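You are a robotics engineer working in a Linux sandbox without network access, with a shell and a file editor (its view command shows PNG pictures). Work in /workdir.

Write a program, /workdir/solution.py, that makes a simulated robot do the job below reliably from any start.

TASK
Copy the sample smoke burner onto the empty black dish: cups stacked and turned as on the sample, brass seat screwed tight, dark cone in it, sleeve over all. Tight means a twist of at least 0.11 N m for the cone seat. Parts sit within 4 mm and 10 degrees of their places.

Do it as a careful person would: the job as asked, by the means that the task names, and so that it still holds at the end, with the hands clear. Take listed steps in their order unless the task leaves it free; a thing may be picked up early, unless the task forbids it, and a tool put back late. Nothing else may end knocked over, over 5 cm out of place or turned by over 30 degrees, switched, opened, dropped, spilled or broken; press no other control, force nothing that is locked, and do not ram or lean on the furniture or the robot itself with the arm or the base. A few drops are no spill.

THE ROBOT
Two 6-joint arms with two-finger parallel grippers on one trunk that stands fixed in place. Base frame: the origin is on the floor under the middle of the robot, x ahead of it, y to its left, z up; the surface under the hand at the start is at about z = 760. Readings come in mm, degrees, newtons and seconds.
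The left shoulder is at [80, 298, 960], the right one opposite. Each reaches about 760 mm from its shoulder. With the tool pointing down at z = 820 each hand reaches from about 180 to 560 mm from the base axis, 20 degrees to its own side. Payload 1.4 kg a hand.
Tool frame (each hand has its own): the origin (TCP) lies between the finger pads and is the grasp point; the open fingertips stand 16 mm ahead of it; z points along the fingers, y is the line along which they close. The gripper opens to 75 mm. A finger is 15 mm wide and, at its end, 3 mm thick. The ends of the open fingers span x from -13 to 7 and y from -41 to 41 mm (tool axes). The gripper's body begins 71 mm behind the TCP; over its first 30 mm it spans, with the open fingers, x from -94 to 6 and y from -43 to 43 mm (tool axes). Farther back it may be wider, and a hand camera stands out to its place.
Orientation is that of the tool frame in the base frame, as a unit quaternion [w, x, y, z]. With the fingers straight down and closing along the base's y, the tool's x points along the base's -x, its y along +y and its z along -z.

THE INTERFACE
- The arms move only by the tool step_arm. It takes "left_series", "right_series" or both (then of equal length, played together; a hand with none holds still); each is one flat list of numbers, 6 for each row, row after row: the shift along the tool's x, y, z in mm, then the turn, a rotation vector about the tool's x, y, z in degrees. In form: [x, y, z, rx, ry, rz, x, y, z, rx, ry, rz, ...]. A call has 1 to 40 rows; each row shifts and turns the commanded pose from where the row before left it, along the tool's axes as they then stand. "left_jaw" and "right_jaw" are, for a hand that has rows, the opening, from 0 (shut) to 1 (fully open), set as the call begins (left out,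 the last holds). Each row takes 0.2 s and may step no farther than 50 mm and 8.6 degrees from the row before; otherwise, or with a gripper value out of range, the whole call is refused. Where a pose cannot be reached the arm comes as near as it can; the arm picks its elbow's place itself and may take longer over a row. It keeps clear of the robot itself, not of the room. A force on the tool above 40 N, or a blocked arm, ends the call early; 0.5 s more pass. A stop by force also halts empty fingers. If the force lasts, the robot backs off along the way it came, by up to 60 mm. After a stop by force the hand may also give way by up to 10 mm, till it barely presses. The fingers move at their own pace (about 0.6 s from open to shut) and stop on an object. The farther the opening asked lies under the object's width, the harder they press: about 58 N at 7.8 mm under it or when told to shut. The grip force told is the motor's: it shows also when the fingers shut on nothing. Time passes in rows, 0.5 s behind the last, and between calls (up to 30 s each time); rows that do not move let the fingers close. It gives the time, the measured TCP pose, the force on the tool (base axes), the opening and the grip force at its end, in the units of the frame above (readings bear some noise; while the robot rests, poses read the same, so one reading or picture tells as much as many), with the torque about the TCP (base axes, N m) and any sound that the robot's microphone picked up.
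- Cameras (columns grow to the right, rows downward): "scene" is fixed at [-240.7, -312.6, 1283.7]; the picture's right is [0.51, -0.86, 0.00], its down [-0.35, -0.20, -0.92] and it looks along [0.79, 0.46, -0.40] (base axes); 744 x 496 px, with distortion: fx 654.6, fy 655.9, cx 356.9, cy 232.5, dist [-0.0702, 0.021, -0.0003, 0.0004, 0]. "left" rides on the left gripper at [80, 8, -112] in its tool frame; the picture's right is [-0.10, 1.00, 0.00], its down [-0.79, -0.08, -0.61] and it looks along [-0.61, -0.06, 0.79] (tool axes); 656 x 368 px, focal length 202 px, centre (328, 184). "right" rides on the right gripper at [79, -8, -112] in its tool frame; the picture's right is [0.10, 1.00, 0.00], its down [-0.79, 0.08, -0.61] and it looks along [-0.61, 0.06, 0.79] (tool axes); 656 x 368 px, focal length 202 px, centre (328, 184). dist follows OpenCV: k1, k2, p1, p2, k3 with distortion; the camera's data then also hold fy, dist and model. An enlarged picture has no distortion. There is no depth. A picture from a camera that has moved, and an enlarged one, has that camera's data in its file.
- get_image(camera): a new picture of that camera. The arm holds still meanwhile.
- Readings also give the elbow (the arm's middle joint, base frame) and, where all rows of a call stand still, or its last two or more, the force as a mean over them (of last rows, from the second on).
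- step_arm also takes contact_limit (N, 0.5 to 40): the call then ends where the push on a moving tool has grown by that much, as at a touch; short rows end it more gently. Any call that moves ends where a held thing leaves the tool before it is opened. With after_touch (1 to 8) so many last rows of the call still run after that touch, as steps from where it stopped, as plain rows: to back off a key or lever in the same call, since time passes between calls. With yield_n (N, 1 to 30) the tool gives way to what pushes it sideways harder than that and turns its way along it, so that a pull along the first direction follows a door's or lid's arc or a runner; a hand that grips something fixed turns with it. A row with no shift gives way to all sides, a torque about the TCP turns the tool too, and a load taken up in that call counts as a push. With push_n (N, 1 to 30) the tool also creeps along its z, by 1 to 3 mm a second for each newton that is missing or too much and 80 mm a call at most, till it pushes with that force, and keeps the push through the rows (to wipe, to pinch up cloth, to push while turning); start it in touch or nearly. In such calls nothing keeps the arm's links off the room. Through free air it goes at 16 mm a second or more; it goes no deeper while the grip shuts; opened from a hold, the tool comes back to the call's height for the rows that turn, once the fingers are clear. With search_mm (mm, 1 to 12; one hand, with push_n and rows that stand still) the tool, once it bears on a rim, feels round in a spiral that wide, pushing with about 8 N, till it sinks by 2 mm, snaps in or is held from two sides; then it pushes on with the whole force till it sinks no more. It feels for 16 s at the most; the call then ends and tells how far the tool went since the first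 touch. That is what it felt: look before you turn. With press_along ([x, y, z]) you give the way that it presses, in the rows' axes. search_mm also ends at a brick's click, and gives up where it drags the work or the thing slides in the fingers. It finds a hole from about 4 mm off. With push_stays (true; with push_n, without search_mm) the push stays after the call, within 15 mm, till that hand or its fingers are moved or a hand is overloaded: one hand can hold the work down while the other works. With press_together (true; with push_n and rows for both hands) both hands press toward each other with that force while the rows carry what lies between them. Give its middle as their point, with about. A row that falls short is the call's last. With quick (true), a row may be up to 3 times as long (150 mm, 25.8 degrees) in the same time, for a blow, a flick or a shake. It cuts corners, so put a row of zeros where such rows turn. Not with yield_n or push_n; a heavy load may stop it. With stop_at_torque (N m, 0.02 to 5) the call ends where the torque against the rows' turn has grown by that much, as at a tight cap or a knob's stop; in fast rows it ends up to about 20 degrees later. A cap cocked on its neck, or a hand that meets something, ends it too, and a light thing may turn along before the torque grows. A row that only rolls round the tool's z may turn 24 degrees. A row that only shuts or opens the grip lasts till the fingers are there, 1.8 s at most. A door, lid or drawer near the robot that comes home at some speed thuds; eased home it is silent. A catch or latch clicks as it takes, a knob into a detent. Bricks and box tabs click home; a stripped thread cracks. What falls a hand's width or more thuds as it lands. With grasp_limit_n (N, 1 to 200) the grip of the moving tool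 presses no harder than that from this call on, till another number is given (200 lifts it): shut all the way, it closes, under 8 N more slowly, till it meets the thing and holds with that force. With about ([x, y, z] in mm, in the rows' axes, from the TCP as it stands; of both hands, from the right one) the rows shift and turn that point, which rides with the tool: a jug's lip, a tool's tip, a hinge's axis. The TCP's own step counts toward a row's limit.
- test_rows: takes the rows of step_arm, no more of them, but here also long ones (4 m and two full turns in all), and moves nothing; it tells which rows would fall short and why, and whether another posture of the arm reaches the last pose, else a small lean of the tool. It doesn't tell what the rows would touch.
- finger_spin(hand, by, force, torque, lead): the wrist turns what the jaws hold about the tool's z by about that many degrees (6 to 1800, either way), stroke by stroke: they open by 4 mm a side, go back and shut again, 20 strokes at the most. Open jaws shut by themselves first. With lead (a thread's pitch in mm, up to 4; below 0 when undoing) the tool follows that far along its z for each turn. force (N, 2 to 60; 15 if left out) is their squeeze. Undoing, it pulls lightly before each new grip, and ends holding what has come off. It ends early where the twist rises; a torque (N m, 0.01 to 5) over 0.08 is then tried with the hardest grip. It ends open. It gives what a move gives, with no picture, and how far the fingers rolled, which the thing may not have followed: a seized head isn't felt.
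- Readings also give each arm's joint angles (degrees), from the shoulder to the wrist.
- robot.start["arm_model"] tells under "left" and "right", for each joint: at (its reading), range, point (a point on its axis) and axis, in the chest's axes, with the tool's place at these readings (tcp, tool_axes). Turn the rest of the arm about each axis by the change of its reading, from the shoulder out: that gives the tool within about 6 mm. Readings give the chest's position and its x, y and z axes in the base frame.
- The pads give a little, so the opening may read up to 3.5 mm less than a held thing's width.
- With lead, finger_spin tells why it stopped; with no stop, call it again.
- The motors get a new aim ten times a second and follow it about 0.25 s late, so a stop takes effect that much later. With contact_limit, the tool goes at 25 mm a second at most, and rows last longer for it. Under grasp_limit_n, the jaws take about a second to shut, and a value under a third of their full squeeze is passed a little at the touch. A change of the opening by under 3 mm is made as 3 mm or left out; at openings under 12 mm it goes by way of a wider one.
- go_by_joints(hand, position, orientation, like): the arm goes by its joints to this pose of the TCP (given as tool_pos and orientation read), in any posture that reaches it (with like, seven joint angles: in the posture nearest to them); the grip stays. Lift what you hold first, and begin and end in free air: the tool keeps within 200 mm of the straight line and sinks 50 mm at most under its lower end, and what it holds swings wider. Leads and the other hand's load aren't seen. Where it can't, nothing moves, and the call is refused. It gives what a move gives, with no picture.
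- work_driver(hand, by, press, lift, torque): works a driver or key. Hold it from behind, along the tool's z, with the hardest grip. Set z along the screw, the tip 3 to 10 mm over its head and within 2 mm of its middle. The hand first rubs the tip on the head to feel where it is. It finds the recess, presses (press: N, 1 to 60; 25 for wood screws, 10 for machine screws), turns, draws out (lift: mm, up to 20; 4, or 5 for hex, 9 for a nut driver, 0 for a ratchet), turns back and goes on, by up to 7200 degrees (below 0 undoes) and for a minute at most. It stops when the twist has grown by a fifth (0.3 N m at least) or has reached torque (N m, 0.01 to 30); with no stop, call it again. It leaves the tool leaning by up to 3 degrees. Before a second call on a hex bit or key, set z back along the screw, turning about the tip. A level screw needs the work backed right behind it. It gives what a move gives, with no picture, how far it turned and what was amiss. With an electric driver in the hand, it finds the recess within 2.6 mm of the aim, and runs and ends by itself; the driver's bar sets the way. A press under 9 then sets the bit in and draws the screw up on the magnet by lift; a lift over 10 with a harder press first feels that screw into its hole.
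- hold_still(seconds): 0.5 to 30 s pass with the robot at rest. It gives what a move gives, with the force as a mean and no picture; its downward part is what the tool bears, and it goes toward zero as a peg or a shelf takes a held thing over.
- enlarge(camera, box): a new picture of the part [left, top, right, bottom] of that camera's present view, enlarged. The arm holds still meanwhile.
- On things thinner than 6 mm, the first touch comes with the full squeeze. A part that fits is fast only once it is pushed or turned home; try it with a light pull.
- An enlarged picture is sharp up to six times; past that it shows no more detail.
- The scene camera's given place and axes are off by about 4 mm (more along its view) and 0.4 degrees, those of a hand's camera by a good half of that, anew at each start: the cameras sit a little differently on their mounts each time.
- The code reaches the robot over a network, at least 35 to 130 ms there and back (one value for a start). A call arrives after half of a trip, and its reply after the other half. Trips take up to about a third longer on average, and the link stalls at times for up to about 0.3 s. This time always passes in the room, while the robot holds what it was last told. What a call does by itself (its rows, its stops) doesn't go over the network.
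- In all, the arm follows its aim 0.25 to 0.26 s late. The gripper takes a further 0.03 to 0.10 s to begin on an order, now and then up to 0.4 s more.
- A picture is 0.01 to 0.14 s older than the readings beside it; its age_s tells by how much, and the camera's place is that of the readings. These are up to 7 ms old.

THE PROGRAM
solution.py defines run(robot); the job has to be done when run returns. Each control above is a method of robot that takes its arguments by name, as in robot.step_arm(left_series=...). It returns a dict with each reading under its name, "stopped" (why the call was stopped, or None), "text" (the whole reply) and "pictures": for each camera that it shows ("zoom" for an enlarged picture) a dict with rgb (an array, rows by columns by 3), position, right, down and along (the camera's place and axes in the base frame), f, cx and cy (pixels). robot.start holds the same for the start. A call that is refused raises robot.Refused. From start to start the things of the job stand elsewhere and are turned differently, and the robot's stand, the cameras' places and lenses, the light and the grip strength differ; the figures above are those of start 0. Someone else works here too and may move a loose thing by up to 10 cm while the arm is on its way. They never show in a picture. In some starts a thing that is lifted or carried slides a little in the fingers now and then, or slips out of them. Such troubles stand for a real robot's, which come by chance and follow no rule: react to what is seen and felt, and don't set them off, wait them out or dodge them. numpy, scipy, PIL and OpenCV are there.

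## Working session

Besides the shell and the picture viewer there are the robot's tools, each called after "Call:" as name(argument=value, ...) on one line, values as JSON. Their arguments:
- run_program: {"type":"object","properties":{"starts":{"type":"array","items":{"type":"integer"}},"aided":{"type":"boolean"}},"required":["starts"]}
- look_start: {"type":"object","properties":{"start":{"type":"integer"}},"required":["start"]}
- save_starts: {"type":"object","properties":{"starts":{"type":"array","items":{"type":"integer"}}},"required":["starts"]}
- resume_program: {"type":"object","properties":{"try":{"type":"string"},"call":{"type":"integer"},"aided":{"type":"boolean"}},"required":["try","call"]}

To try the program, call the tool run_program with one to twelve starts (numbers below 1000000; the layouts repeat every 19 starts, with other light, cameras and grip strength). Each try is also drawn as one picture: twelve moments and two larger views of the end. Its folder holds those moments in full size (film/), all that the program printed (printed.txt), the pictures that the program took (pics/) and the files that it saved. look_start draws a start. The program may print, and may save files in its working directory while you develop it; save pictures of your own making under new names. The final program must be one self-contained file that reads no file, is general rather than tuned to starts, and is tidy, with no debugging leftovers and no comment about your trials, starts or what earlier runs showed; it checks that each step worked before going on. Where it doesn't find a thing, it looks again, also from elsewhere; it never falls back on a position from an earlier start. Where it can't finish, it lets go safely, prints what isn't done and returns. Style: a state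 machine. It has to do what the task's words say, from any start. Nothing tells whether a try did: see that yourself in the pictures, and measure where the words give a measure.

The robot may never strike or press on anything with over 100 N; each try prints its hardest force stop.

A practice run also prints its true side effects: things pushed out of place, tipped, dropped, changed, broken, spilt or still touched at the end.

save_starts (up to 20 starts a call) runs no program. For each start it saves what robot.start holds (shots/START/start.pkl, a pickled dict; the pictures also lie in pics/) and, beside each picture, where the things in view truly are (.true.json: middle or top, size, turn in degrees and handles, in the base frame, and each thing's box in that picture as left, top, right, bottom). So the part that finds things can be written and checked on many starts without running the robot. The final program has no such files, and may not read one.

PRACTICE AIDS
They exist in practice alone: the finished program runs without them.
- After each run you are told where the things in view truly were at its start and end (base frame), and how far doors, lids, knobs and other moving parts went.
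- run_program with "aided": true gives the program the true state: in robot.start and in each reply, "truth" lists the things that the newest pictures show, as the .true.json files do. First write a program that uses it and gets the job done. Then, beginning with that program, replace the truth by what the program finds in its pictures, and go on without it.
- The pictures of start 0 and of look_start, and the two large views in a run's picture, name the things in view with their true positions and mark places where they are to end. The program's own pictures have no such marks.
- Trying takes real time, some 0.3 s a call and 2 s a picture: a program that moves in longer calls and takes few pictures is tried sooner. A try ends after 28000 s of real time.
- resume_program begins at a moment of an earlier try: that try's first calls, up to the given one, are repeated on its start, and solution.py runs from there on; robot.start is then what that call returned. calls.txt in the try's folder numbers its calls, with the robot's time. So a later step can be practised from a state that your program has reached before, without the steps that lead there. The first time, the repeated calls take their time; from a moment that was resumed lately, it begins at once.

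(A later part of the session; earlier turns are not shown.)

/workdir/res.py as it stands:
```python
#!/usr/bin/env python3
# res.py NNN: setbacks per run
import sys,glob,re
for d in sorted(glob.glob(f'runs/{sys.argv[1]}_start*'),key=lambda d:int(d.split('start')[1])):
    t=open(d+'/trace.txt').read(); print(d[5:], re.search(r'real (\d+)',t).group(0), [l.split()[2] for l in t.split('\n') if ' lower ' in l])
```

```bash
cd /workdir && cat p2_vision.py p2b_search.py
```

```text
# ---------------------------------------------------------------------------------------------------
# Outlines: short pieces of a thing's edges (pairs of points), as seen from an eye in the thing's frame
# ---------------------------------------------------------------------------------------------------

CORNERS = np.array([[1, 1], [-1, 1], [-1, -1], [1, -1]])


def ring(radius, z, count, x=0.0):
    angle = np.linspace(0, 2 * np.pi, count, endpoint=False)[:, None] + [0, 0.01]
    return np.stack([x + radius * np.cos(angle), radius * np.sin(angle), z + 0 * angle], -1)


def line(a, b, count):
    share = ((np.arange(count) + 0.5) / count)[:, None] + [0, 0.01]
    return np.asarray(a, float) + share[..., None] * np.subtract(b, a)


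def facing(pieces, eye, least=0.15):
    """The pieces of a ring on the side towards the eye, or with least below 0 on the other side."""
    out, view = pieces[:, 0, :2], eye[:2] - pieces[:, 0, :2]
    share = (out * view).sum(1) / (norm(out, axis=1) * norm(view, axis=1))
    return pieces[share > least] if least > 0 else pieces[share < least]


def flanks(eye, r0, z0, r1, z1, count):
    """The two sides of a round body."""
    half = np.arccos(np.clip((r0 + (r1 - r0) * (eye[2] - z0) / (z1 - z0)) / norm(eye[:2]), -1, 1))
    angles = np.arctan2(eye[1], eye[0]) + np.array([-half, half])
    return np.concatenate([line([r0 * np.cos(a), r0 * np.sin(a), z0], [r1 * np.cos(a), r1 * np.sin(a), z1], count)
                           for a in angles])


def square_sides(half, z, count):
    return [line([*half * (0.9 * a + 0.1 * b), z], [*half * (0.1 * a + 0.9 * b), z], count)
            for a, b in zip(CORNERS, np.roll(CORNERS, -1, 0))]


def hidden_by(points, eye, radius, z0, z1):
    """Which points a cylinder around the z axis hides from the eye."""
    view = eye - points
    a, b = (view[:, :2] ** 2).sum(1) + 1e-9, (points[:, :2] * view[:, :2]).sum(1)
    root = np.sqrt(np.maximum(b * b - a * ((points[:, :2] ** 2).sum(1) - radius ** 2), 0))
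    enter, leave = np.maximum((-b - root) / a, 1e-3), np.minimum((-b + root) / a, 1)
    heights = points[:, 2] + np.stack([enter, leave]) * view[:, 2]
    return (leave > enter) & (heights.max(0) > z0) & (heights.min(0) < z1)


def unless_behind(pieces, eye, radius, z0, z1):
    return pieces[~hidden_by(pieces[:, 0], eye, radius, z0, z1)]


def dish_outline(eye):
    rings = [ring(DISH_RADIUS, DISH_HEIGHT, 60), ring(DISH_INNER, DISH_HEIGHT, 60), ring(BOSS_RADIUS, BOSS_TOP, 16)]
    parts = [unless_behind(np.concatenate(rings), eye, 6.5, 0, POST_TOP)]
    parts += [line([*POST_HALF * c, BOSS_TOP + 5], [*POST_HALF * c, POST_SHOULDER - 1], 20)
              for c in CORNERS if (c * eye[:2]).max() > POST_HALF]
    for side in square_sides(POST_HALF, POST_SHOULDER, 5):
        if side[2, 0, :2] @ eye[:2] > 0.3 * POST_HALF * norm(eye[:2]):
            parts.append(side)
    parts += [flanks(eye, STUD_RADIUS, 89, STUD_RADIUS, 97, 6), facing(ring(1.9, POST_TOP, 12), eye, -0.5)]
    return np.concatenate(parts)


def cup_outline(eye):
    return np.concatenate([ring(HUB_RADIUS, HUB_HEIGHT, 44), *square_sides(HOLE_HALF, HUB_HEIGHT, 7),
                           flanks(eye, HUB_RADIUS + 0.5, 14, HUB_RADIUS + 0.05, 23, 5)])


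def seat_outline(eye):
    return np.concatenate([ring(SEAT_RADIUS, SEAT_HEIGHT, 53), facing(ring(SEAT_INNER, SEAT_HEIGHT, 41), eye, -0.01),
                           facing(ring(SEAT_INNER, SEAT_FLOOR, 31), eye, -0.5),
                           facing(ring(SEAT_RADIUS, SEAT_NECK, 37), eye),
                           flanks(eye, SEAT_RADIUS + 0.2, SEAT_NECK, SEAT_RADIUS + 0.2, SEAT_HEIGHT - 1, 5)])


def round_body(profile, count, x=0.0):
    """Points on a round body, given by pairs of radius and height."""
    return np.concatenate([ring(radius, z, count, x)[:, 0] for radius, z in profile])


def silhouette(points, eye, count):
    """The outline of the convex body around the points."""
    axis = points.mean(0) - eye
    across = np.cross(axis, [0, 0, 1]) / norm(axis[:2])
    flat = (points - eye) @ np.array([across, np.cross(axis / norm(axis), across)]).T
    flat = flat * (axis @ axis / ((points - eye) @ axis))[:, None]
    hull = cv2.convexHull(flat.astype(np.float32), returnPoints=False)[:, 0]
    hull = np.r_[hull, hull[0]]
    way = np.r_[0, np.cumsum(norm(np.diff(flat[hull], axis=0), axis=1))]
    stations = (np.arange(count)[:, None] + [0.5, 0.6]) * way[-1] / count
    return np.stack([np.interp(stations, way, points[hull, k]) for k in (X, Y, Z)], -1)


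def cone_outline(eye):
    return silhouette(round_body(CONE_PROFILE, 48), eye, 60)


def sleeve_rim(foot):
    return [ring(SLEEVE_RADIUS, foot + z, 60) for z in (SLEEVE_HEIGHT, SLEEVE_HEIGHT - SLEEVE_BAND)]


def sleeve_outline(eye):
    foot = [ring(SLEEVE_RADIUS, z, 40) for z in (0, SLEEVE_BAND)]
    return np.concatenate([*sleeve_rim(0), *foot, flanks(eye, SLEEVE_RADIUS, 20, SLEEVE_RADIUS, SLEEVE_HEIGHT - 10, 10)])


def sample_outline(eye):
    dish = [facing(ring(radius, DISH_HEIGHT, 60), eye) for radius in (DISH_RADIUS, DISH_INNER)]
    return np.concatenate([*sleeve_rim(DISH_FLOOR), *dish])


def finger_outline(gap):
    one = np.concatenate([line([5.8, 2.45, 14], [5.7, 5.75, -4], 10), line([5.85, 7.55, -14], [5.75, 18.6, -40], 10),
                          line([-5.5, -0.7, 12], [-45.65, 1.9, -30], 16), line([5.4, 0.3, 14], [5.4, 2.2, 14], 3)])
    one = one + [0, gap / 2, 0]
    return np.concatenate([one, one * [1, -1, 1]])


def gripper_hulls(gap):
    """Convex bodies, in the tool's frame, that cover what the hand's own camera sees of the gripper."""
    finger = np.array([[7, -1, 15], [7, 3.5, 15], [-6, -1.5, 15], [-75, 1, -60], [7, 1, -60], [7, 28, -55]])
    finger = finger + [0, gap / 2, 0]
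    wide = max(46, gap / 2 + 34)
    return [finger, finger * [1, -1, 1], np.array(list(itertools.product((-94, 7), (-wide, wide), (-140, -56))))]


def solids(name):
    """Cylinders (x, radius, bottom, top) that cover a thing."""
    if name in LEAVES:
        offset, radius = LEAVES[name]
        return [(0, HUB_RADIUS + 0.5, 0, HUB_HEIGHT), (offset, radius + 1.5, 0, LEAF_HEIGHT)]
    return {"seat": [(0, SEAT_RADIUS + 0.5, 0, SEAT_HEIGHT)],
            "cone": [(0, CONE_RADIUS, 0, 15), (0, 6.5, 15, CONE_HEIGHT)],
            "sleeve": [(0, SLEEVE_RADIUS, 0, SLEEVE_HEIGHT)],
            "dish": [(0, DISH_RADIUS, 0, DISH_HEIGHT), (0, 6, 0, POST_TOP)],
            "sample": [(0, DISH_RADIUS + 3, -PLINTH_HEIGHT, DISH_HEIGHT),
                       (0, SLEEVE_RADIUS, 0, DISH_FLOOR + SLEEVE_HEIGHT)]}[name]


OUTLINES = {"dish": dish_outline, "seat": seat_outline, "cone": cone_outline, "sleeve": sleeve_outline,
            "sample": sample_outline,
            **{name: cup_outline for name in LEAVES}}


# ---------------------------------------------------------------------------------------------------
# Pictures, and fitting outlines to them
# ---------------------------------------------------------------------------------------------------

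def camera_pose(shot):
    pose = shift(*shot["position"])
    pose[:3, :3] = Rotation.from_matrix(np.stack([shot["right"], shot["down"], shot["along"]], 1)).as_matrix()
    return pose


class Picture:
    """A picture without distortion. The points that its methods take are in the camera's frame."""

    def __init__(self, rgb, focal, centre, covered=None):
        self.rgb, self.focal, self.centre = rgb, float(focal), np.asarray(centre, float)
        self.covered = np.zeros(rgb.shape[:2], np.uint8) if covered is None else covered
        self.tensor = None

    @classmethod
    def of(cls, shot):
        rgb, focal, centre = np.ascontiguousarray(shot["rgb"]), shot["f"], (shot["cx"] - 0.5, shot["cy"] - 0.5)
        if "dist" in shot:
            given, even = (np.array([[focal, 0, centre[0]], [0, fy, centre[1]], [0, 0, 1]])
                           for fy in (shot.get("fy", focal), focal))
            rgb = cv2.undistort(rgb, given, np.asarray(shot["dist"], float), None, even)
        return cls(rgb, focal, centre)

    def shrunk(self, factor):
        if factor > 0.8:
            return self
        rgb, covered = (cv2.resize(image, None, fx=factor, fy=factor, interpolation=cv2.INTER_AREA)
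                        for image in (self.rgb, self.covered))
        return Picture(rgb, self.focal * factor, (self.centre + 0.5) * factor - 0.5, covered)

    def project(self, points):
        return self.centre + self.focal * points[..., :2] / np.maximum(points[..., 2:], 1.0)

    def ray(self, pixel):
        return np.r_[(pixel - self.centre) / self.focal, 1.0]

    def cover(self, corners):
        cv2.fillConvexPoly(self.covered, cv2.convexHull(self.project(corners).round().astype(np.int32)), 255)

    @staticmethod
    def sample(image, pixels, outside=0):
        flat = pixels.reshape(-1, 2).astype(np.float32)
        rows = np.resize(flat, (len(flat) // 1000 + 1, 1000, 2))
        values = cv2.remap(image, rows, None, cv2.INTER_LINEAR, borderValue=outside)
        return values.reshape(-1, *image.shape[2:])[:len(flat)].reshape(pixels.shape[:-1] + image.shape[2:])

    def shows(self, pixels):
        return self.sample(self.covered, pixels, 255) < 64

    def contrast(self, pixels, normals):
        """How steeply the colour changes along the normals, and not across them."""
        if self.tensor is None:
            image = cv2.GaussianBlur(16 * np.sqrt(self.rgb.astype(np.float32) + 8), (0, 0), 0.9)
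            gx, gy = (cv2.Sobel(image, cv2.CV_32F, *order, scale=1 / 8) for order in ((1, 0), (0, 1)))
            self.tensor = np.dstack([(gx * gx - gy * gy).sum(2), 2 * (gx * gy).sum(2)])
            self.tensor[self.covered > 0] = 0
        tensor = self.sample(self.tensor, pixels)
        a, b = normals[:, :1], normals[:, 1:]
        return np.sqrt(np.maximum(tensor[..., 0] * (a * a - b * b) + tensor[..., 1] * 2 * a * b, 0))

    def trace(self, pieces):
        """The pixels and normals of an outline's pieces."""
        ends = self.project(pieces)
        along = ends[:, 1] - ends[:, 0]
        return ends[:, 0], along[:, ::-1] * [-1, 1] / (norm(along, axis=1)[:, None] + 1e-12)

    def edge_offsets(self, pixels, normals, reach):
        """How far along its normal the nearest clear edge lies from each pixel, and how clear it is."""
        steps = np.arange(-reach - 1, reach + 1.01, 0.5)
        strength = self.contrast(pixels[:, None] + steps[:, None] * normals[:, None], normals)
        inner = strength[:, 2:-2]
        peaks = (inner >= strength[:, 1:-3]) & (inner > strength[:, 3:-1]) & (inner > 1.2)
        merit = peaks * inner / (inner + 6) * np.exp(-(steps[2:-2] / reach) ** 2)
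        best, rows = merit.argmax(1) + 2, np.arange(len(pixels))
        before, peak, after = (strength[rows, best + k] for k in (-2, 0, 2))
        fine = np.clip((after - before) / (2 * np.maximum(2 * peak - before - after, 1e-3)), -0.6, 0.6)
        return steps[best] + fine, peaks.any(1) * peak / (peak + 3)


@dataclass
class Fit:
    pose: np.ndarray      # of the thing, in the camera's frame
    support: float        # the share of its visible outline that lies on edges
    count: int            # how many pieces of the outline were visible
    covariance: np.ndarray


def concealed(points, blockers):
    """Which points, in the camera's frame, lie behind one of the cylinders (pose, radius, bottom, top)."""
    hidden = np.zeros(len(points), bool)
    for place, radius, z0, z1 in blockers:
        back = inv(place)
        hidden |= hidden_by(carry(back, points), back[:3, 3], radius, z0, z1)
    return hidden


def visible_pieces(outline, pose, blockers):
    pieces = carry(pose, outline(inv(pose)[:3, 3]))
    return pieces[~concealed(pieces[:, 0], blockers)]


def refine(pictures, outline, pose, prior, spread, blockers, reaches):
    """Pulls the outline onto the edges of pictures from one place; spread is the prior's, per step axis."""
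    stiffness = np.diag(1 / np.square(np.asarray(spread, float)))
    for reach in reaches:
        pieces = visible_pieces(outline, pose, blockers)
        slopes, misses, weights = [], [], []
        for picture in pictures:
            shown = pieces[picture.shows(picture.project(pieces[:, 0]))]
            pixels, normals = picture.trace(shown)
            miss, weight = picture.edge_offsets(pixels, normals, reach)
            points = shown[:, 0]
            pull = np.c_[normals, -(normals * points[:, :2]).sum(1) / points[:, 2]] * picture.focal / points[:, 2:]
            pull, local = pull @ pose[:3, :3], carry(inv(pose), points)
            slopes.append(np.c_[pull, np.radians(np.cross(local, pull))])
            misses.append(miss)
            weights.append(weight)
        slope, miss, weight = (np.concatenate(part) for part in (slopes, misses, weights))
        step = np.zeros(6)
        for _ in range(4):
            trust = weight / (1 + ((miss - slope @ step) / (0.3 * reach)) ** 2) ** 2 / 0.8 ** 2
            normal = slope.T @ (trust[:, None] * slope) + stiffness
            step = np.linalg.solve(normal, slope.T @ (trust * miss) - stiffness @ to_step(inv(prior) @ pose))
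        pose = pose @ from_step(step)
    agrees = (np.abs(miss - slope @ step) < 1.0) * np.minimum(weight / 0.5, 1)
    return Fit(pose, agrees.sum() / max(len(agrees), 20), len(agrees), inv(normal))


def best_shifts(picture, pieces, reach, count):
    """The shifts (pixels) under which the outline best matches the edges, each with its score."""
    pixels, normals = picture.trace(pieces[::max(1, len(pieces) // 90)])
    steps = np.arange(-np.ceil(reach), np.ceil(reach) + 0.5)
    grid = np.stack(np.meshgrid(steps, steps), -1)
    strength = picture.contrast(pixels[:, None] + grid.reshape(-1, 2), normals)
    score = (strength / (strength + 6)).mean(0).reshape(grid.shape[:2]).astype(np.float32)
    peaks = np.argwhere(score >= cv2.dilate(score, np.ones((5, 5))))
    return sorted(((score[i, j], grid[i, j]) for i, j in peaks), key=lambda peak: -peak[0])[:count]


def fit_outline(pictures, outline, guesses, spread, blockers=(), hops=0):
    """Finds the thing near one of the guessed poses. The first picture shows the most of it.

    An outline can catch on a neighbouring edge; hops are fresh starts from around the best fit so far."""
    first = pictures[0]
    extent = np.ptp(first.project(carry(guesses[0], outline(inv(guesses[0])[:3, 3])[:, 0])), axis=0).max()
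    small = first.shrunk((150 if extent * guesses[0][2, 3] / first.focal > 80 else 60) / extent)
    starts = []
    for guess in guesses:
        pieces = visible_pieces(outline, guess, blockers)
        if len(pieces) < 10:
            continue
        reach = np.clip(2.5 * spread[0] * small.focal / guess[2, 3], 3, 60)
        middle = pieces[:, 0].mean(0)
        for score, moved in best_shifts(small, pieces, reach, 3):
            ray = small.ray(small.project(middle) + moved)
            swing = np.degrees(np.cross(middle / norm(middle), ray / norm(ray)))
            starts.append((score, from_step(np.r_[0, 0, 0, swing]) @ guess, guess))
    fits = [(refine(pictures, outline, guesses[0], guesses[0], spread, blockers, (3, 2, 2, 2)), guesses[0])]
    for _, pose, guess in sorted(starts, key=lambda start: -start[0])[:3 + len(guesses) // 2]:
        pose = refine([small], outline, pose, guess, spread, blockers, (4, 3, 2, 2)).pose
        fits.append((refine(pictures, outline, pose, guess, spread, blockers, (4, 3, 2, 2, 2)), guess))
    best, guess = max(fits, key=lambda pair: pair[0].support)
    scatter = [0.7 * spread[2], 1.5, 1.5, 1.5, 0.4 * spread[3], 0.4 * spread[4], 0]
    for farther, *step in np.random.default_rng(0).normal(size=(hops, 7)) * scatter:
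        if 0.35 < best.support < 0.88:
            pose = shift(*farther * best.pose[:3, 3] / norm(best.pose[:3, 3])) @ best.pose @ from_step(step)
            best = max(best, refine(pictures, outline, pose, guess, spread, blockers, (5, 4, 3, 2, 2)),
                       key=lambda fit: fit.support)
    return best



# ---------------------------------------------------------------------------------------------------
# Searching the table by edges and colours
# ---------------------------------------------------------------------------------------------------

# Hue, how far it may be off, and the ranges of saturation and of brightness.
COLOURS = {"green cup": (108, 25, (0.25, 1.0), (0.15, 1.0)), "teal cup": (178, 16, (0.28, 1.0), (0.25, 1.0)),
           "pink cup": (337, 16, (0.12, 0.52), (0.35, 1.0)), "gold": (43, 13, (0.33, 0.95), (0.22, 1.0)),
           "brass": (39, 21, (0.28, 1.0), (0.25, 1.0)), "brown": (18, 13, (0.3, 0.75), (0.1, 0.55)),
           "black": (0, 180, (0.0, 0.3), (0.0, 0.35))}


def likeness(rgb, colour):
    """From 0 to 1: how well each of the RGB values fits a colour."""
    hue, saturation, value = cv2.cvtColor(rgb.reshape(-1, 1, 3).astype(np.float32) / 255, cv2.COLOR_RGB2HSV)[:, 0].T
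    middle, width, saturations, values = COLOURS[colour]
    off = [np.maximum(np.abs(wrap(hue - middle)) - width, 0) / 7,
           (saturation - saturation.clip(*saturations)) / 0.07, (value - value.clip(*values)) / 0.07]
    return np.exp(-np.square(off).sum(0)).reshape(rgb.shape[:-1])


def patches(name, eye):
    """Points on a thing that the eye sees, in groups of one colour."""
    def near_side(radius, *heights):
        return np.concatenate([facing(ring(radius, z, 14), eye * [9, 9, 1], 0.2)[:, 0] for z in heights])

    if name in LEAVES:
        return [(name, np.concatenate([near_side(HUB_RADIUS, 15, 20), ring(8, HUB_HEIGHT, 5)[:, 0]]))]
    if name == "seat":
        return [("brass", np.concatenate([near_side(SEAT_RADIUS, 10, 16), ring(9, SEAT_HEIGHT, 6)[:, 0]]))]
    if name == "cone":
        return [("brown", np.concatenate([ring(4, 5, 5), ring(3, 13, 4), ring(1.5, 22, 3)])[:, 0])]
    if name == "dish":
        return [("gold", line([0, 0, 40], [0, 0, 95], 10)[:, 0]), ("black", ring(45, DISH_FLOOR, 14)[:, 0])]
    rim = ring(SLEEVE_RADIUS - 1, SLEEVE_HEIGHT - SLEEVE_BAND / 2, 36)[:, 0]
    if name == "sleeve":
        return [("gold", rim), ("gold", near_side(SLEEVE_RADIUS, SLEEVE_BAND / 2))]
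    return [("gold", rim + [0, 0, DISH_FLOOR]), ("black", near_side(DISH_RADIUS, 6, 11))]


def colour_match(picture, name, pose, moves=np.zeros((1, 3))):
    """How well a thing's colours fit, at its pose in the camera's frame shifted by each of the moves."""
    shares = []
    for colour, points in patches(name, inv(pose)[:3, 3]):
        pixels = picture.project(carry(pose, points)[:, None] + moves)
        shown = picture.shows(pixels)
        shares.append((likeness(picture.sample(picture.rgb, pixels), colour) * shown).sum(0)
                      / np.maximum(shown.sum(0), 0.6 * len(points) + 1e-3))
    return shares[0] * (0.5 + 0.5 * shares[-1])


def foot_height(name):
    return TABLE + PLINTH_HEIGHT * (name == "sample")


def scan(picture, camera, name, area):
    """The spots (score, x, y) in the area (two corners) at which the picture seems to show the thing."""
    step, side = 2.0, 30
    xs, ys = (np.arange(low, high, step * side) for low, high in zip(*area))
    offsets = np.stack(np.meshgrid(*2 * [np.arange(side) * step], indexing="ij"), -1).reshape(-1, 2)
    back, middle = inv(camera), offsets.mean(0)
    moves = (offsets - middle) @ back[:3, :2].T
    scores, smaller = np.zeros((len(xs), side, len(ys), side), np.float32), {}
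    for (i, x), (j, y) in itertools.product(enumerate(xs), enumerate(ys)):
        pose = back @ shift(x + middle[0], y + middle[1], foot_height(name))
        if pose[2, 3] < 80:
            continue
        level = max(0, round(2 * np.log2(picture.focal / pose[2, 3] * step / 1.6)))
        if level not in smaller:
            smaller[level] = picture.shrunk(0.5 ** (level / 2))
        small = smaller[level]
        colours = colour_match(small, name, pose, moves)
        likely = colours > 0.25
        if likely.any():
            pieces = visible_pieces(OUTLINES[name], pose, [])
            pieces = pieces[::max(1, len(pieces) // 45)]
            strength = small.contrast(small.project(pieces[:, :1] + moves[likely]), small.trace(pieces)[1])
            colours[likely] *= (strength / (strength + 6)).mean(0)
            scores[i, :, j] = (colours * likely).reshape(side, side)
    scores = scores.reshape(len(xs) * side, -1)
    peaks = np.argwhere((scores >= cv2.dilate(scores, np.ones((15, 15)))) & (scores > 0.05))
    return sorted(((scores[i, j], xs[0] + i * step, ys[0] + j * step) for i, j in peaks), reverse=True)


def leaf_matches(picture, name, pose, turns, blockers=()):
    """How well colours and edges fit a cup's leaf, with the cup at its pose turned by each of the turns."""
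    offset, radius = LEAVES[name]
    picture = picture.shrunk(pose[2, 3] / picture.focal)
    rim = carry(pose @ spin(Z, turns), ring(radius - 0.7, LEAF_HEIGHT, 30, offset).reshape(-1, 3)).reshape(-1, 2, 3)
    pixels, normals = picture.trace(rim)
    shown = picture.shows(pixels) & ~concealed(rim[:, 0], [(pose, HUB_RADIUS + 1, 0, HUB_HEIGHT), *blockers])
    shown = shown.reshape(len(turns), -1)
    inward = pixels.reshape(*shown.shape, 2)
    inward = 0.88 * inward + 0.12 * inward.mean(1, keepdims=True)
    strength = picture.contrast(pixels[:, None], normals).reshape(shown.shape)
    colours, edges = ((fits * shown).sum(1) / np.maximum(shown.sum(1), 15)
                      for fits in (likeness(picture.sample(picture.rgb, inward), name), strength / (strength + 6)))
    return 4 * colours * edges ** 2


def peak_direction(turns, matches):
    """The middle of the highest peak of matches around the circle, and how far it stands above the rest."""
    apart = np.abs(wrap(turns - turns[matches.argmax()]))
    weights = np.maximum(matches - matches.max() / 2, 0) * (apart < 70)
    middle = np.degrees(np.angle((weights * np.exp(1j * np.radians(turns))).sum()))
    return middle, matches.max() - matches[apart >= 70].max()
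```

```bash
cd /workdir && cat p2c_fallen.py devhook.py e8.py t27.py
```

```text
# ---------------------------------------------------------------------------------------------------
# Parts that have fallen and may lie any way up
# ---------------------------------------------------------------------------------------------------

@cache
def bodies(name):
    """Points on each of the convex bodies that make up a small part."""
    if name in LEAVES:
        offset, radius = LEAVES[name]
        leaf = [(0.68 * radius, 0), (0.88 * radius, 4), (radius, LEAF_HEIGHT)]
        return [round_body([(HUB_RADIUS, 0), (HUB_RADIUS, HUB_HEIGHT)], 36), round_body(leaf, 36, offset)]
    if name == "seat":
        return [round_body([(SEAT_RADIUS, SEAT_NECK), (SEAT_RADIUS, SEAT_HEIGHT)], 36),
                round_body([(NECK_RADIUS, 0), (NECK_RADIUS, SEAT_NECK)], 36)]
    return [round_body(CONE_PROFILE, 36)]


def middle_of(name):
    return np.mean([body.mean(0) for body in bodies(name)], 0) if name != "cone" else np.array([0, 0, 12.0])


def underside(name, pose):
    """The height of a part's lowest point."""
    return carry(pose, np.concatenate(bodies(name)))[..., 2].min(-1)


def fallen_outline(name, eye):
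    """A small part's outline from any side."""
    if name == "cone":
        return cone_outline(eye)
    above = bool(eye[2] > 12)
    if name == "seat":
        face = [ring(SEAT_RADIUS, SEAT_HEIGHT, 53), ring(SEAT_INNER, SEAT_HEIGHT, 41)]
        face = face + [facing(ring(SEAT_INNER, SEAT_FLOOR, 31), eye, -0.5)] if above else face[:1] + [ring(3.2, 0, 16)]
        pieces = np.concatenate([*face, ring(SEAT_RADIUS, SEAT_NECK, 53), ring(NECK_RADIUS, 0, 33),
                                 flanks(eye, SEAT_RADIUS, SEAT_NECK, SEAT_RADIUS, SEAT_HEIGHT, 6),
                                 flanks(eye, NECK_RADIUS, 0, NECK_RADIUS, SEAT_NECK, 4)])
        recess = (pieces[:, 0, 2] == SEAT_FLOOR) & (norm(pieces[:, 0, :2], axis=1) < SEAT_INNER + 1)
        hidden = (hidden_by(pieces[:, 0], eye, SEAT_RADIUS - 0.3, SEAT_NECK + 0.3, SEAT_HEIGHT - 0.3)
                  | hidden_by(pieces[:, 0], eye, NECK_RADIUS - 0.3, 0.3, SEAT_NECK))
        return pieces[~hidden | recess & (eye[2] > 0.3 * norm(eye))]
    offset, radius = LEAVES[name]
    hub = np.concatenate([ring(HUB_RADIUS, 0, 36), ring(HUB_RADIUS, HUB_HEIGHT, 36),
                          *(square_sides(HOLE_HALF, HUB_HEIGHT, 5) if above else square_sides(HOLE_MOUTH, 0, 6)),
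                          flanks(eye, HUB_RADIUS, 0, HUB_RADIUS, HUB_HEIGHT, 12)])
    hub = hub[~hidden_by(hub[:, 0] - [offset, 0, 0], eye - [offset, 0, 0], 0.9 * radius, 0, LEAF_HEIGHT)]
    leaf = [silhouette(bodies(name)[1], eye, 30)] + above * [facing(ring(radius, LEAF_HEIGHT, 20), eye) + [offset, 0, 0]]
    return unless_behind(np.concatenate([hub, *leaf]), eye, HUB_RADIUS - 0.3, 0.3, HUB_HEIGHT - 0.3)


def tumbles(name):
    """Turns that lay a part every way up."""
    return np.array([spin(Z, yaw) @ spin(Y, tip) @ spin(Z, roll) for tip in range(0, 181, 18)
                     for yaw in np.linspace(0, 360, 1 + int(16 * np.sin(np.radians(tip))), endpoint=False)
                     for roll in (range(0, 360, 30) if name in LEAVES else [0])])


def colour_map(picture, name):
    return likeness(picture.rgb, {"seat": "brass", "cone": "brown"}.get(name, name)) * (picture.covered == 0)


class FallenView:
    """A picture of a part that lies near a point. Poses are in the base frame."""

    def __init__(self, picture, camera, name, point, floor):
        self.camera, self.name, self.outline = camera, name, partial(fallen_outline, name)
        seen = carry(inv(camera), [point])[0]
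        self.sharp, self.small = (picture.shrunk(detail * seen[2] / picture.focal) for detail in (2.8, 1.3))
        colours, centre = colour_map(self.small, name), self.small.project(seen)
        pixels = np.dstack(np.indices(colours.shape)[::-1])
        reach = 0.7 * np.ptp(np.concatenate(bodies(name)), axis=0).max() * self.small.focal / seen[2]
        for _ in range(5):
            self.patch = colours * (norm(pixels - centre, axis=2) < reach)
            centre = (self.patch[..., None] * pixels).sum((0, 1)) / (self.patch.sum() + 1e-9)
        poses, ray = tumbles(name) @ shift(*-middle_of(name)), camera[:3, :3] @ self.small.ray(centre)
        spots = camera[:3, 3] + ray * ((floor - underside(name, poses) - camera[2, 3]) / ray[2])[:, None]
        guesses = sorted(shift(*spots.T) @ poses, key=self.overlap, reverse=True)[:120]
        self.fits = sorted((self.fit(guess, 5, 15) for guess in guesses), key=lambda fit: -fit[0])

    def overlap(self, pose):
        """How well the part's shape covers the patch of its colour and no more."""
        shape = Picture(self.small.rgb, self.small.focal, self.small.centre)
        for body in bodies(self.name):
            shape.cover(carry(inv(self.camera) @ pose, body))
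        inside = (shape.covered > 0) & (self.small.covered == 0)
        both = self.patch[inside].sum()
        return both / (inside.sum() + self.patch.sum() - both + 1e-9)

    def fit(self, guess, shifted, turned):
        """The merit and the pose of the best fit about so many mm and degrees from the guess."""
        seen, spread = inv(self.camera) @ guess, 3 * [shifted] + 3 * [turned]
        rough = refine([self.small], self.outline, seen, seen, spread, (), (5, 4, 3, 2))
        fit = refine([self.sharp], self.outline, rough.pose, seen, spread, (), (4, 3, 2, 2))
        return fit.support * np.sqrt(self.overlap(self.camera @ fit.pose)), self.camera @ fit.pose


def fit_fallen(views):
    """The merit and the pose that suit several views best."""
    results = []
    for _, pose in (fit for view in views for fit in view.fits[:12]):
        for view in 2 * views:
            pose = view.fit(pose, 2, 4)[1]
        results.append((np.mean([view.fit(pose, 1, 0.7)[0] for view in views]), pose))
    return max(results, key=lambda result: result[0])


# ---- dev hooks
import pickle, time, os, traceback
np.set_printoptions(precision=1, suppress=True, linewidth=200, floatmode='fixed')
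class Rec:
    def __init__(s, robot):
        s.r = robot; s.start = robot.start; s.Refused = robot.Refused; s.log = [('start', {}, s.strip(robot.start))]; s.clock = 0
    def strip(s, r):
        d = dict(r); d['pictures'] = {c: {k: v for k, v in p.items() if k != 'rgb'} for c, p in r.get('pictures', {}).items()}
        return d
    def __getattr__(s, n):
        def f(**k):
            r = getattr(s.r, n)(**k); s.log.append((n, k, s.strip(r))); s.clock = r.get('clock', s.clock)
            snd = [l for l in r['text'].split('\n') if 'sound' in l.lower() or 'heard' in l.lower() or 'out of reach' in l]
            if snd or r['stopped']: say('!!', snd, r['stopped'])
            return r
        return f
REC = [None]; LOG = []; NFIT = [0]; FITS = []
def say(*a): LOG.append('#%d ' % (len(REC[0].log) - 1) + ' '.join(str(x) for x in a))
_print = print
def print(*a): say('>>', *a); _print('#%d' % (len(REC[0].log) - 1), ' '.join(map(str, a))[:110 if 'Error' not in str(a[0]) else 900])
_fit_outline = fit_outline; LAST = [None]
ARGS = {}
def fit_outline(pictures, outline, guesses, spread, blockers=(), hops=0):
    fit = _fit_outline(pictures, outline, guesses, spread, blockers, hops); LAST[0] = (fit, pictures)
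    ARGS[len(REC[0].log) - 1] = ([(cv2.imencode('.jpg', p.rgb, [1, 97])[1], p.focal, p.centre, cv2.imencode('.png', p.covered)[1]) for p in pictures], getattr(outline, '__name__', ''), guesses, spread, blockers, hops)
    p = pictures[-1]; k = 656 / p.rgb.shape[1]; im = cv2.resize(p.rgb[:, :, ::-1], None, fx=k, fy=k)
    for T, c in ((guesses[0], (255, 128, 0)), (fit.pose, (0, 0, 255))):
        U = p.project(visible_pieces(outline, T, blockers)[:, 0]); U = U[p.shows(U)] if len(U) else U
        for u in U[::(4 if c[0] else 1)]: cv2.circle(im, tuple(int(((x + .5) * k - .5) * 16) for x in u), 14, c, -1, cv2.LINE_AA, 4)
    cv2.putText(im, '%.2f n%d' % (fit.support, fit.count), (5, 360), 0, .6, (0, 255, 255), 2)
    cv2.imwrite('fit_%03d.jpg' % (len(REC[0].log) - 1), im, [1, 80])
    return fit
def hook(cls, name, after):
    f = getattr(cls, name)
    def g(self, *a, **k):
        out = f(self, *a, **k); after(self, out, *a); return out
    g.__name__ = name; setattr(cls, name, g)
_measure = Bench.measure
def measure(self, arm, name, guess, spread, *a, **k):
    LAST[0] = None; out = _measure(self, arm, name, guess, spread, *a, **k)
    if LAST[0] is None: return out
    fit, pics = LAST[0]; P = arm.camera @ fit.pose; col = colour_match(pics[0], name, fit.pose)[0]
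    say(arm.hand[0], name, 'OK' if out[0] else 'NO', 'sup %.2f n%d col %.2f' % (fit.support, fit.count, col), 'd', to_step(inv(guess) @ P)[[0, 1, 2, 5]], 'at', P[:3, 3], 'h %.0f lean %.1f' % (heading(P), lean(P)), 'held' if arm.load == name else '')
    FITS.append((len(REC[0].log) - 1, arm.hand, name, bool(out[0]), fit.support, col, arm.camera, fit.pose, arm.load))
    return out
Bench.measure = measure
SCANS = []
def _cand(self, out, picture, camera, name):
    SCANS.append((len(REC[0].log) - 1, name, camera)); say('cand', name, [tuple(int(v) for v in p[:2, 3]) for p in out[:4]])
hook(Bench, 'candidates', _cand)
hook(Arm, 'shut', lambda s, out, f: say(s.hand[0], 'shut', s.gap))
hook(Arm, 'settle', lambda s, out, g, *a: say(s.hand[0], 'settled', s.miss(g), 'F', s.force))
hook(Planner, 'choose_grip', lambda s, out, n, t: out[0] and say('grip', n, out[0].hand, 'tilt %.0f' % (180 - lean(out[1]))))
hook(Planner, 'choose_stroke', lambda s, out: say('stroke', out[0].hand, out[1:]))
hook(Planner, 'choose_spot', lambda s, out, *a: say('spot', out[:3, 3], heading(out)))
_nudge = Arm.nudge
hook(Arm, "lower", lambda s, out, h, *a: say('lower %.1f' % out, s.load_pose[:3, 3], 'down %.1f' % s.bearing_down))
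hook(Job, 'miss', lambda s, out, arm, h: say('miss@%.0f' % h, out))
hook(Job, 'post_watch', lambda s, out, arm, *a: say('watch', out, s.bench.other(arm).pose[:3, 3], 'yaws %.0f %.0f' % (heading(s.bench.other(arm).pose @ FINGERS_DOWN), heading(s.above(arm, 0) @ FINGERS_DOWN))))
hook(Bench, 'inspect', lambda s, out, arm, n: say('inspect', n, None if out is None else to_step(inv(s.place(n)) @ out)))
_peak = peak_direction
def peak_direction(t, m):
    out = _peak(t, m); say('   leaf %.0f lead %.2f' % out); return out
def run(robot):
    r = REC[0] = Rec(robot); job = Job(r); t0 = time.time()
    for n in 'begin survey calibrate search read_sample read_dish fetch look_closer set_aside stack_cup check_part retake start_seat screw tighten check_seat set_cone lower_sleeve recover finish give_up'.split():
        if not hasattr(job, n): continue
        def wrapped(n=n, f=getattr(job, n)):
            say('==', n, 't %.0f' % r.clock, *(['turned %.0f' % job.turned, 'idle', np.array(job.idle_twists[-1:]) * 100] if n in ('screw', 'tighten') else [])); return f()
        wrapped.__name__ = n; setattr(job, n, wrapped)
    try: job.run()
    except Exception: say(traceback.format_exc()); _print(traceback.format_exc()[-150:])
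    finally:
        say('design', job.design, 'models', [a.model for a in job.bench.arms], 'real %.0f s' % (time.time() - t0))
        pickle.dump(r.log, open('log.pkl', 'wb')); pickle.dump((FITS, SCANS), open('fits.pkl', 'wb')); pickle.dump(ARGS, open('args.pkl', 'wb')); open('trace.txt', 'w').write('\n'.join(LOG) + '\n')


def run(robot):
    r = REC[0] = Rec(robot); job = Job(r); bench = job.bench
    rng = np.random.default_rng(int(abs(robot.start['left_tool_pos'][0] * 10 + robot.start['right_tool_pos'][1] * 1000)))
    VIEWS = []
    try:
        job.begin(); job.survey()
        if bench.missing(): job.search()
        x, y = bench.place("dish")[:2, 3]
        bench.back_row = [(x + BACK_ROW + 1000, y - 40, 1000, BACK_ROW_TOP)]
        for name in rng.permutation([*LEAVES, "seat", "cone"]):
            name = str(name)
            try:
                h = HANDLING[name]; place = bench.place(name)
                merits = np.array([job.planner.taking(arm, name, place) for arm in bench.arms])
                hand, *index = np.unravel_index(merits.argmax(), merits.shape)
                arm, hold = bench.arms[hand], grips(name)[0][tuple(index)]
                bench.park(bench.other(arm))
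                bench.travel(arm, shift(z=h.hover + 30) @ place @ hold, opening=h.opening + 6)
                bench.confirm(arm, name)
                job.grasp(arm, name, bench.place(name), hold)
                arm.rise(100)
                p = arm.load_pose[:3, 3]
                mode = 1 + rng.integers(2)
                if mode:
                    for k in range(1200):
                        R = from_step(np.r_[0, 0, 0, rng.normal(size=3) * 70])
                        goal = shift(*p) @ R @ shift(*-p) @ arm.pose
                        if lean(goal @ arm.held) < (85, 150)[mode - 1] * (1 - k / 2500) or arm.margin(goal) < 3: continue
                        way = arm.sweep(goal)
                        if arm.margin(way).min() > 3 and arm.clearance(way, bench.obstacles(), 60).min() > 8:
                            arm.follow(way, still=2); break
                say('drop', name, 'lean %.0f' % lean(arm.load_pose), arm.load_pose[:3, 3])
                if name in LEAVES:
                    eye = bench.other(arm); pose = bench.viewpoint(eye, arm.load_pose[:3, 3], 220, 0, 40)
                    if pose is not None:
                        bench.travel(eye, pose); eye.view(hull_points(name, arm.load_pose, 8)); say('heldview', name)
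                        VIEWS.append((len(r.log) - 1, name, eye.hand, eye.camera, eye.gap, arm.load_pose))
                arm.open(50); arm.load = None; arm.rise(40)
                point = np.r_[p[:2], TABLE + 10]
                for turn, tilt, far in ((0, 5, 300), (35, 20, 220), (-35, 10, 220)):
                    eye = bench.go_look(point, far, turn, tilt, arm)
                    if far == 300:
                        eye.view(); truth = [t for t in r.log[-1][2].get('truth', []) if t['name'] == NAMES[name]]
                        VIEWS.append((len(r.log) - 1, name, eye.hand, eye.camera, eye.gap, None))
                        if truth: point = np.array(truth[0]['centre'], float); say('truth', {k: v for k, v in truth[0].items() if k != 'box'})
                    eye.view(point + np.concatenate([ring(110 if far == 300 else 45, z, 12)[:, 0] for z in (-10, 20)]))
                    VIEWS.append((len(r.log) - 1, name, eye.hand, eye.camera, eye.gap, None))
            except (Setback, robot.Refused) as e:
                say('setback', name, e)
                for arm in bench.arms:
                    if arm.load: arm.open(50); arm.load = None
    except Exception: say(traceback.format_exc()); _print(traceback.format_exc()[-150:])
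    finally:
        pickle.dump(r.log, open('log.pkl', 'wb')); pickle.dump((FITS, SCANS), open('fits.pkl', 'wb')); pickle.dump(VIEWS, open('views.pkl', 'wb')); open('trace.txt', 'w').write('\n'.join(LOG) + '\n')
NAMES = {'green cup': 'large leaf cup', 'teal cup': 'medium leaf cup', 'pink cup': 'small leaf cup', 'seat': 'cone seat', 'cone': 'backflow cone'}
from t26 import *
def group(S):
    name,t=S[0][2],S[0][6]; views=[]; t0=time.time(); ps=[]
    for run,call,name,hand,cam,gap,_,f,shot,st in S:
        shot['rgb']=cv2.imread(f)[:,:,::-1].copy(); p=Picture.of(shot); ps.append(p)
        mount=inv(rd(st,hand))@camera_pose(st['pictures'][hand])
        for hull in gripper_hulls(gap): p.cover(carry(inv(mount),hull))
        views.append(FallenView(p,cam,name,np.array(t['centre'])+[4,-4,0],TABLE))
    m,P=fit_fallen(views); t0=time.time()-t0
    c=np.concatenate(bodies(name)); c=carry(P,[(c.min(0)+c.max(0))/2])[0]
    return f'{run[-2:]}:{call} {name} n{len(S)} m {m:.2f} lean {lean(P):.0f}/{t["tilt"]} d {(c-t["centre"]).round(0)} low {underside(name,P)-TABLE:.0f} {t0:.1f}s'
if __name__=='__main__':
    cv2.setNumThreads(1); G={}
    for s in samples(): G.setdefault((s[0],s[2]),[]).append(s)
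    with mp.Pool(2) as pool:
        for r in pool.map(group,sorted(G.values(),key=lambda g:(g[0][6]['tilt'],g[0][2]))): print(r)
```

```bash
cd /workdir && cat t26.py t28.py lib.py; ls runs 2>/dev/null | tail -3; ls; python3 res.py 017 | cut -c1-220
```

```text
from t16 import *
from pc import picfiles
import time, multiprocessing as mp
def samples():
    for run in sorted(glob.glob('runs/02[01]_*')):
        files,L=picfiles(run); V=pickle.load(open(run+'/views.pkl','rb'))
        for call,name,hand,cam,gap,held in V:
            if held is not None or L[call][0]!='enlarge': continue
            t=[t for t in L[call][2].get('truth',[]) if t['name']==NAMES[name]]
            if t: yield run,call,name,hand,cam,gap,t[0],files[call],dict(list(L[call][2]['pictures'].values())[0]),L[0][2]
def one(a):
    run,call,name,hand,cam,gap,t,f,shot,st=a
    shot['rgb']=cv2.imread(f)[:,:,::-1].copy(); p=Picture.of(shot)
    mount=inv(rd(st,hand))@camera_pose(st['pictures'][hand])
    for hull in gripper_hulls(gap): p.cover(carry(inv(mount),hull))
    t0=time.time(); m,P=fit_fallen(p,cam,name,np.array(t['centre'])+[4,-4,0],TABLE); t0=time.time()-t0
    c=np.concatenate(bodies(name)); c=carry(P,[(c.min(0)+c.max(0))/2])[0]
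    im=p.rgb[:,:,::-1].copy(); T=inv(cam)@P
    for u in p.project(visible_pieces(partial(fallen_outline,name),T,[])[:,0]): cv2.circle(im,tuple(int(x*16) for x in u),14,(0,0,255),-1,cv2.LINE_AA,4)
    u=p.project(carry(inv(cam),[t['centre']]))[0]; r=38*p.focal/T[2,3]
    im=cv2.warpAffine(im,np.array([[100/r,0,100-100/r*u[0]],[0,100/r,100-100/r*u[1]]]),(200,200)); cv2.putText(im,f'{run[-2:]}:{call} {m:.2f} {lean(P):.0f}/{t["tilt"]}',(2,12),0,.42,(0,255,255),1)
    return f'{run[-2:]}:{call} {name} m {m:.2f} lean {lean(P):.0f}/{t["tilt"]} d {(c-t["centre"]).round(0)} low {underside(name,P)-TABLE:.0f} {t0:.1f}s',im,t['tilt'],abs(lean(P)-t['tilt']),m
if __name__=='__main__':
    cv2.setNumThreads(1)
    S=[s for s in samples() if len(sys.argv)>1 or s[6]['tilt']]
    with mp.Pool(mp.cpu_count()) as pool: R_=pool.map(one,S)
    bad=[r for r in R_ if r[3]>10 or r[4]<.55]
    print(len(R_),'bad',len(bad),'merits',np.percentile([r[4] for r in R_],[0,10,50,90]).round(2))
    for r in bad: print(r[0])
    print(R_[0][0])
    ims=[r[1] for r in (bad if len(sys.argv)>1 else R_)][:42]
    while len(ims)%7 or not ims: ims.append(np.zeros((200,200,3),np.uint8))
    cv2.imwrite('v/m.png',np.vstack([np.hstack(ims[i:i+7]) for i in range(0,len(ims),7)]))
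from t26 import *
ims=[]
for s in samples():
    run,call,name,hand,cam,gap,t,f,shot,st=s
    if (run[-2:],call) in (('21',131),('21',129),('22',86),('22',84),('24',155),('24',131)):
        rgb=cv2.imread(f)[:,:,::-1].copy(); shot['rgb']=rgb; p=Picture.of(shot).shrunk(.5)
        a=p.rgb[:,60:-60,::-1]; m=(colour_map(p,name)[:,60:-60]*255).astype(np.uint8)
        ims.append(np.vstack([a,np.dstack([m]*3)]))
h=min(i.shape[0] for i in ims); cv2.imwrite('v/m.png',np.hstack([i[:h] for i in ims]))
import pickle, numpy as np
np.set_printoptions(precision=2, suppress=True, linewidth=170)
for f in ('p1_geom.py','p2_vision.py','p2b_search.py','p2c_fallen.py','p3_arm.py'): exec(open('/workdir/'+f).read())
def rd(r,h):
    w,x,y,z=r[h+'_orientation']; T=shift(*r[h+'_tool_pos']); T[:3,:3]=Rotation.from_quat([x,y,z,w]).as_matrix(); return T
def jac(base,q):
    T=forward(base,q); D=forward(base,q+np.eye(6)*.01)
    return np.c_[(D[:,:3,3]-T[:3,3])/np.radians(.01)/1000, Rotation.from_matrix(D[:,:3,:3]@T[:3,:3].T).as_rotvec()/np.radians(.01)].T
import json,glob
def truth(s):
    d={}
    for f in glob.glob('/workdir/shots/%d/pics/*.true.json'%s):
        j=json.load(open(f)); j=j['things'] if isinstance(j,dict) else j
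        for t in j:
            if 'size' in t: d[t['name'],tuple(t['centre'])]=t
    return list(d.values())
NAMES = {'dish': 'burner dish', 'green cup': 'large leaf cup', 'teal cup': 'medium leaf cup', 'pink cup': 'small leaf cup', 'seat': 'cone seat', 'cone': 'backflow cone', 'sleeve': 'wind sleeve', 'sample': 'sample burner'}
def truepose(t):
    T = shift(*t['centre'][:2], t['foot_top_z'][0]) @ spin(Z, t['yaw'])
    if 'cup' in t['name']: T = T @ shift(-(t['size'][0] / 2 - 11.4))
    if 'sample' in t['name']: T = T @ shift(z=26)
    return T
def trueat(s):
    T={t['name']:t for t in truth(s)}
    return {n:truepose(T[k]) for n,k in NAMES.items() if k in T}
def loadshot(png):
    d=json.load(open(png[:-4]+'.json')); d['rgb']=cv2.imread(png)[:,:,::-1].copy(); return d
021_start24
021_start25
021_start26
build.sh
cal.pkl
devbase.py
devhook.py
devmove.py
dv.py
e1.py
e2.py
e3.py
e3base.py
e4.py
e4base.py
e5.py
e6.py
e7.py
e8.py
ed.py
fitdev.py
kin.py
lib.py
mont.py
p1_geom.py
p2_vision.py
p2b_search.py
p2c_fallen.py
p3_arm.py
p4_bench.py
p5_plan.py
p6_job.py
pc.py
pf.py
pics
pv.py
res.py
runs
shots
solution.py
start0
t0.py
t1.py
t10.py
t11.py
t12.py
t13.py
t13b.py
t14.py
t15.py
t16.py
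t17.py
t18.py
t19.py
t2.py
t20.py
t21.py
t22.py
t23.py
t24.py
t25.py
t26.py
t27.py
t28.py
t3.py
t4.py
t5.py
t6.py
t7.py
t8.py
t9.py
tr.sh
v
017_start4 real 780 ['-3.7', '-1.0', '0.6', '-3.0', '29.2', '-2.4', '20.8', '-2.7', '23.8', '-1.9', '24.9', '-0.2', '39.3', '-2.6']
017_start5 real 1252 ['-4.1', '-1.1', '-4.8', '-1.2', '-2.8', '-0.3', '-0.5', '-1.9', '-1.9']
017_start7 real 1289 ['-5.7', '0.2', '-4.8', '-0.5', '-2.6', '0.2', '-0.0', '-2.8', '-1.5']
017_start9 real 1132 ['-2.7', '-1.1', '-2.4', '1.0', '-3.5', '-0.9', '-0.6']
017_start12 real 1647 ['-5.5', '0.0', '-3.2', '-1.2', '-2.2', '0.2', '-0.5', '-3.6', '-1.6']
017_start16 real 1260 ['-4.2', '-0.4', '-2.6', '-0.2', '-1.5', '-0.4', '-0.2', '-3.0', '-1.8']
017_start17 real 733 []
017_start18 real 188 []
```

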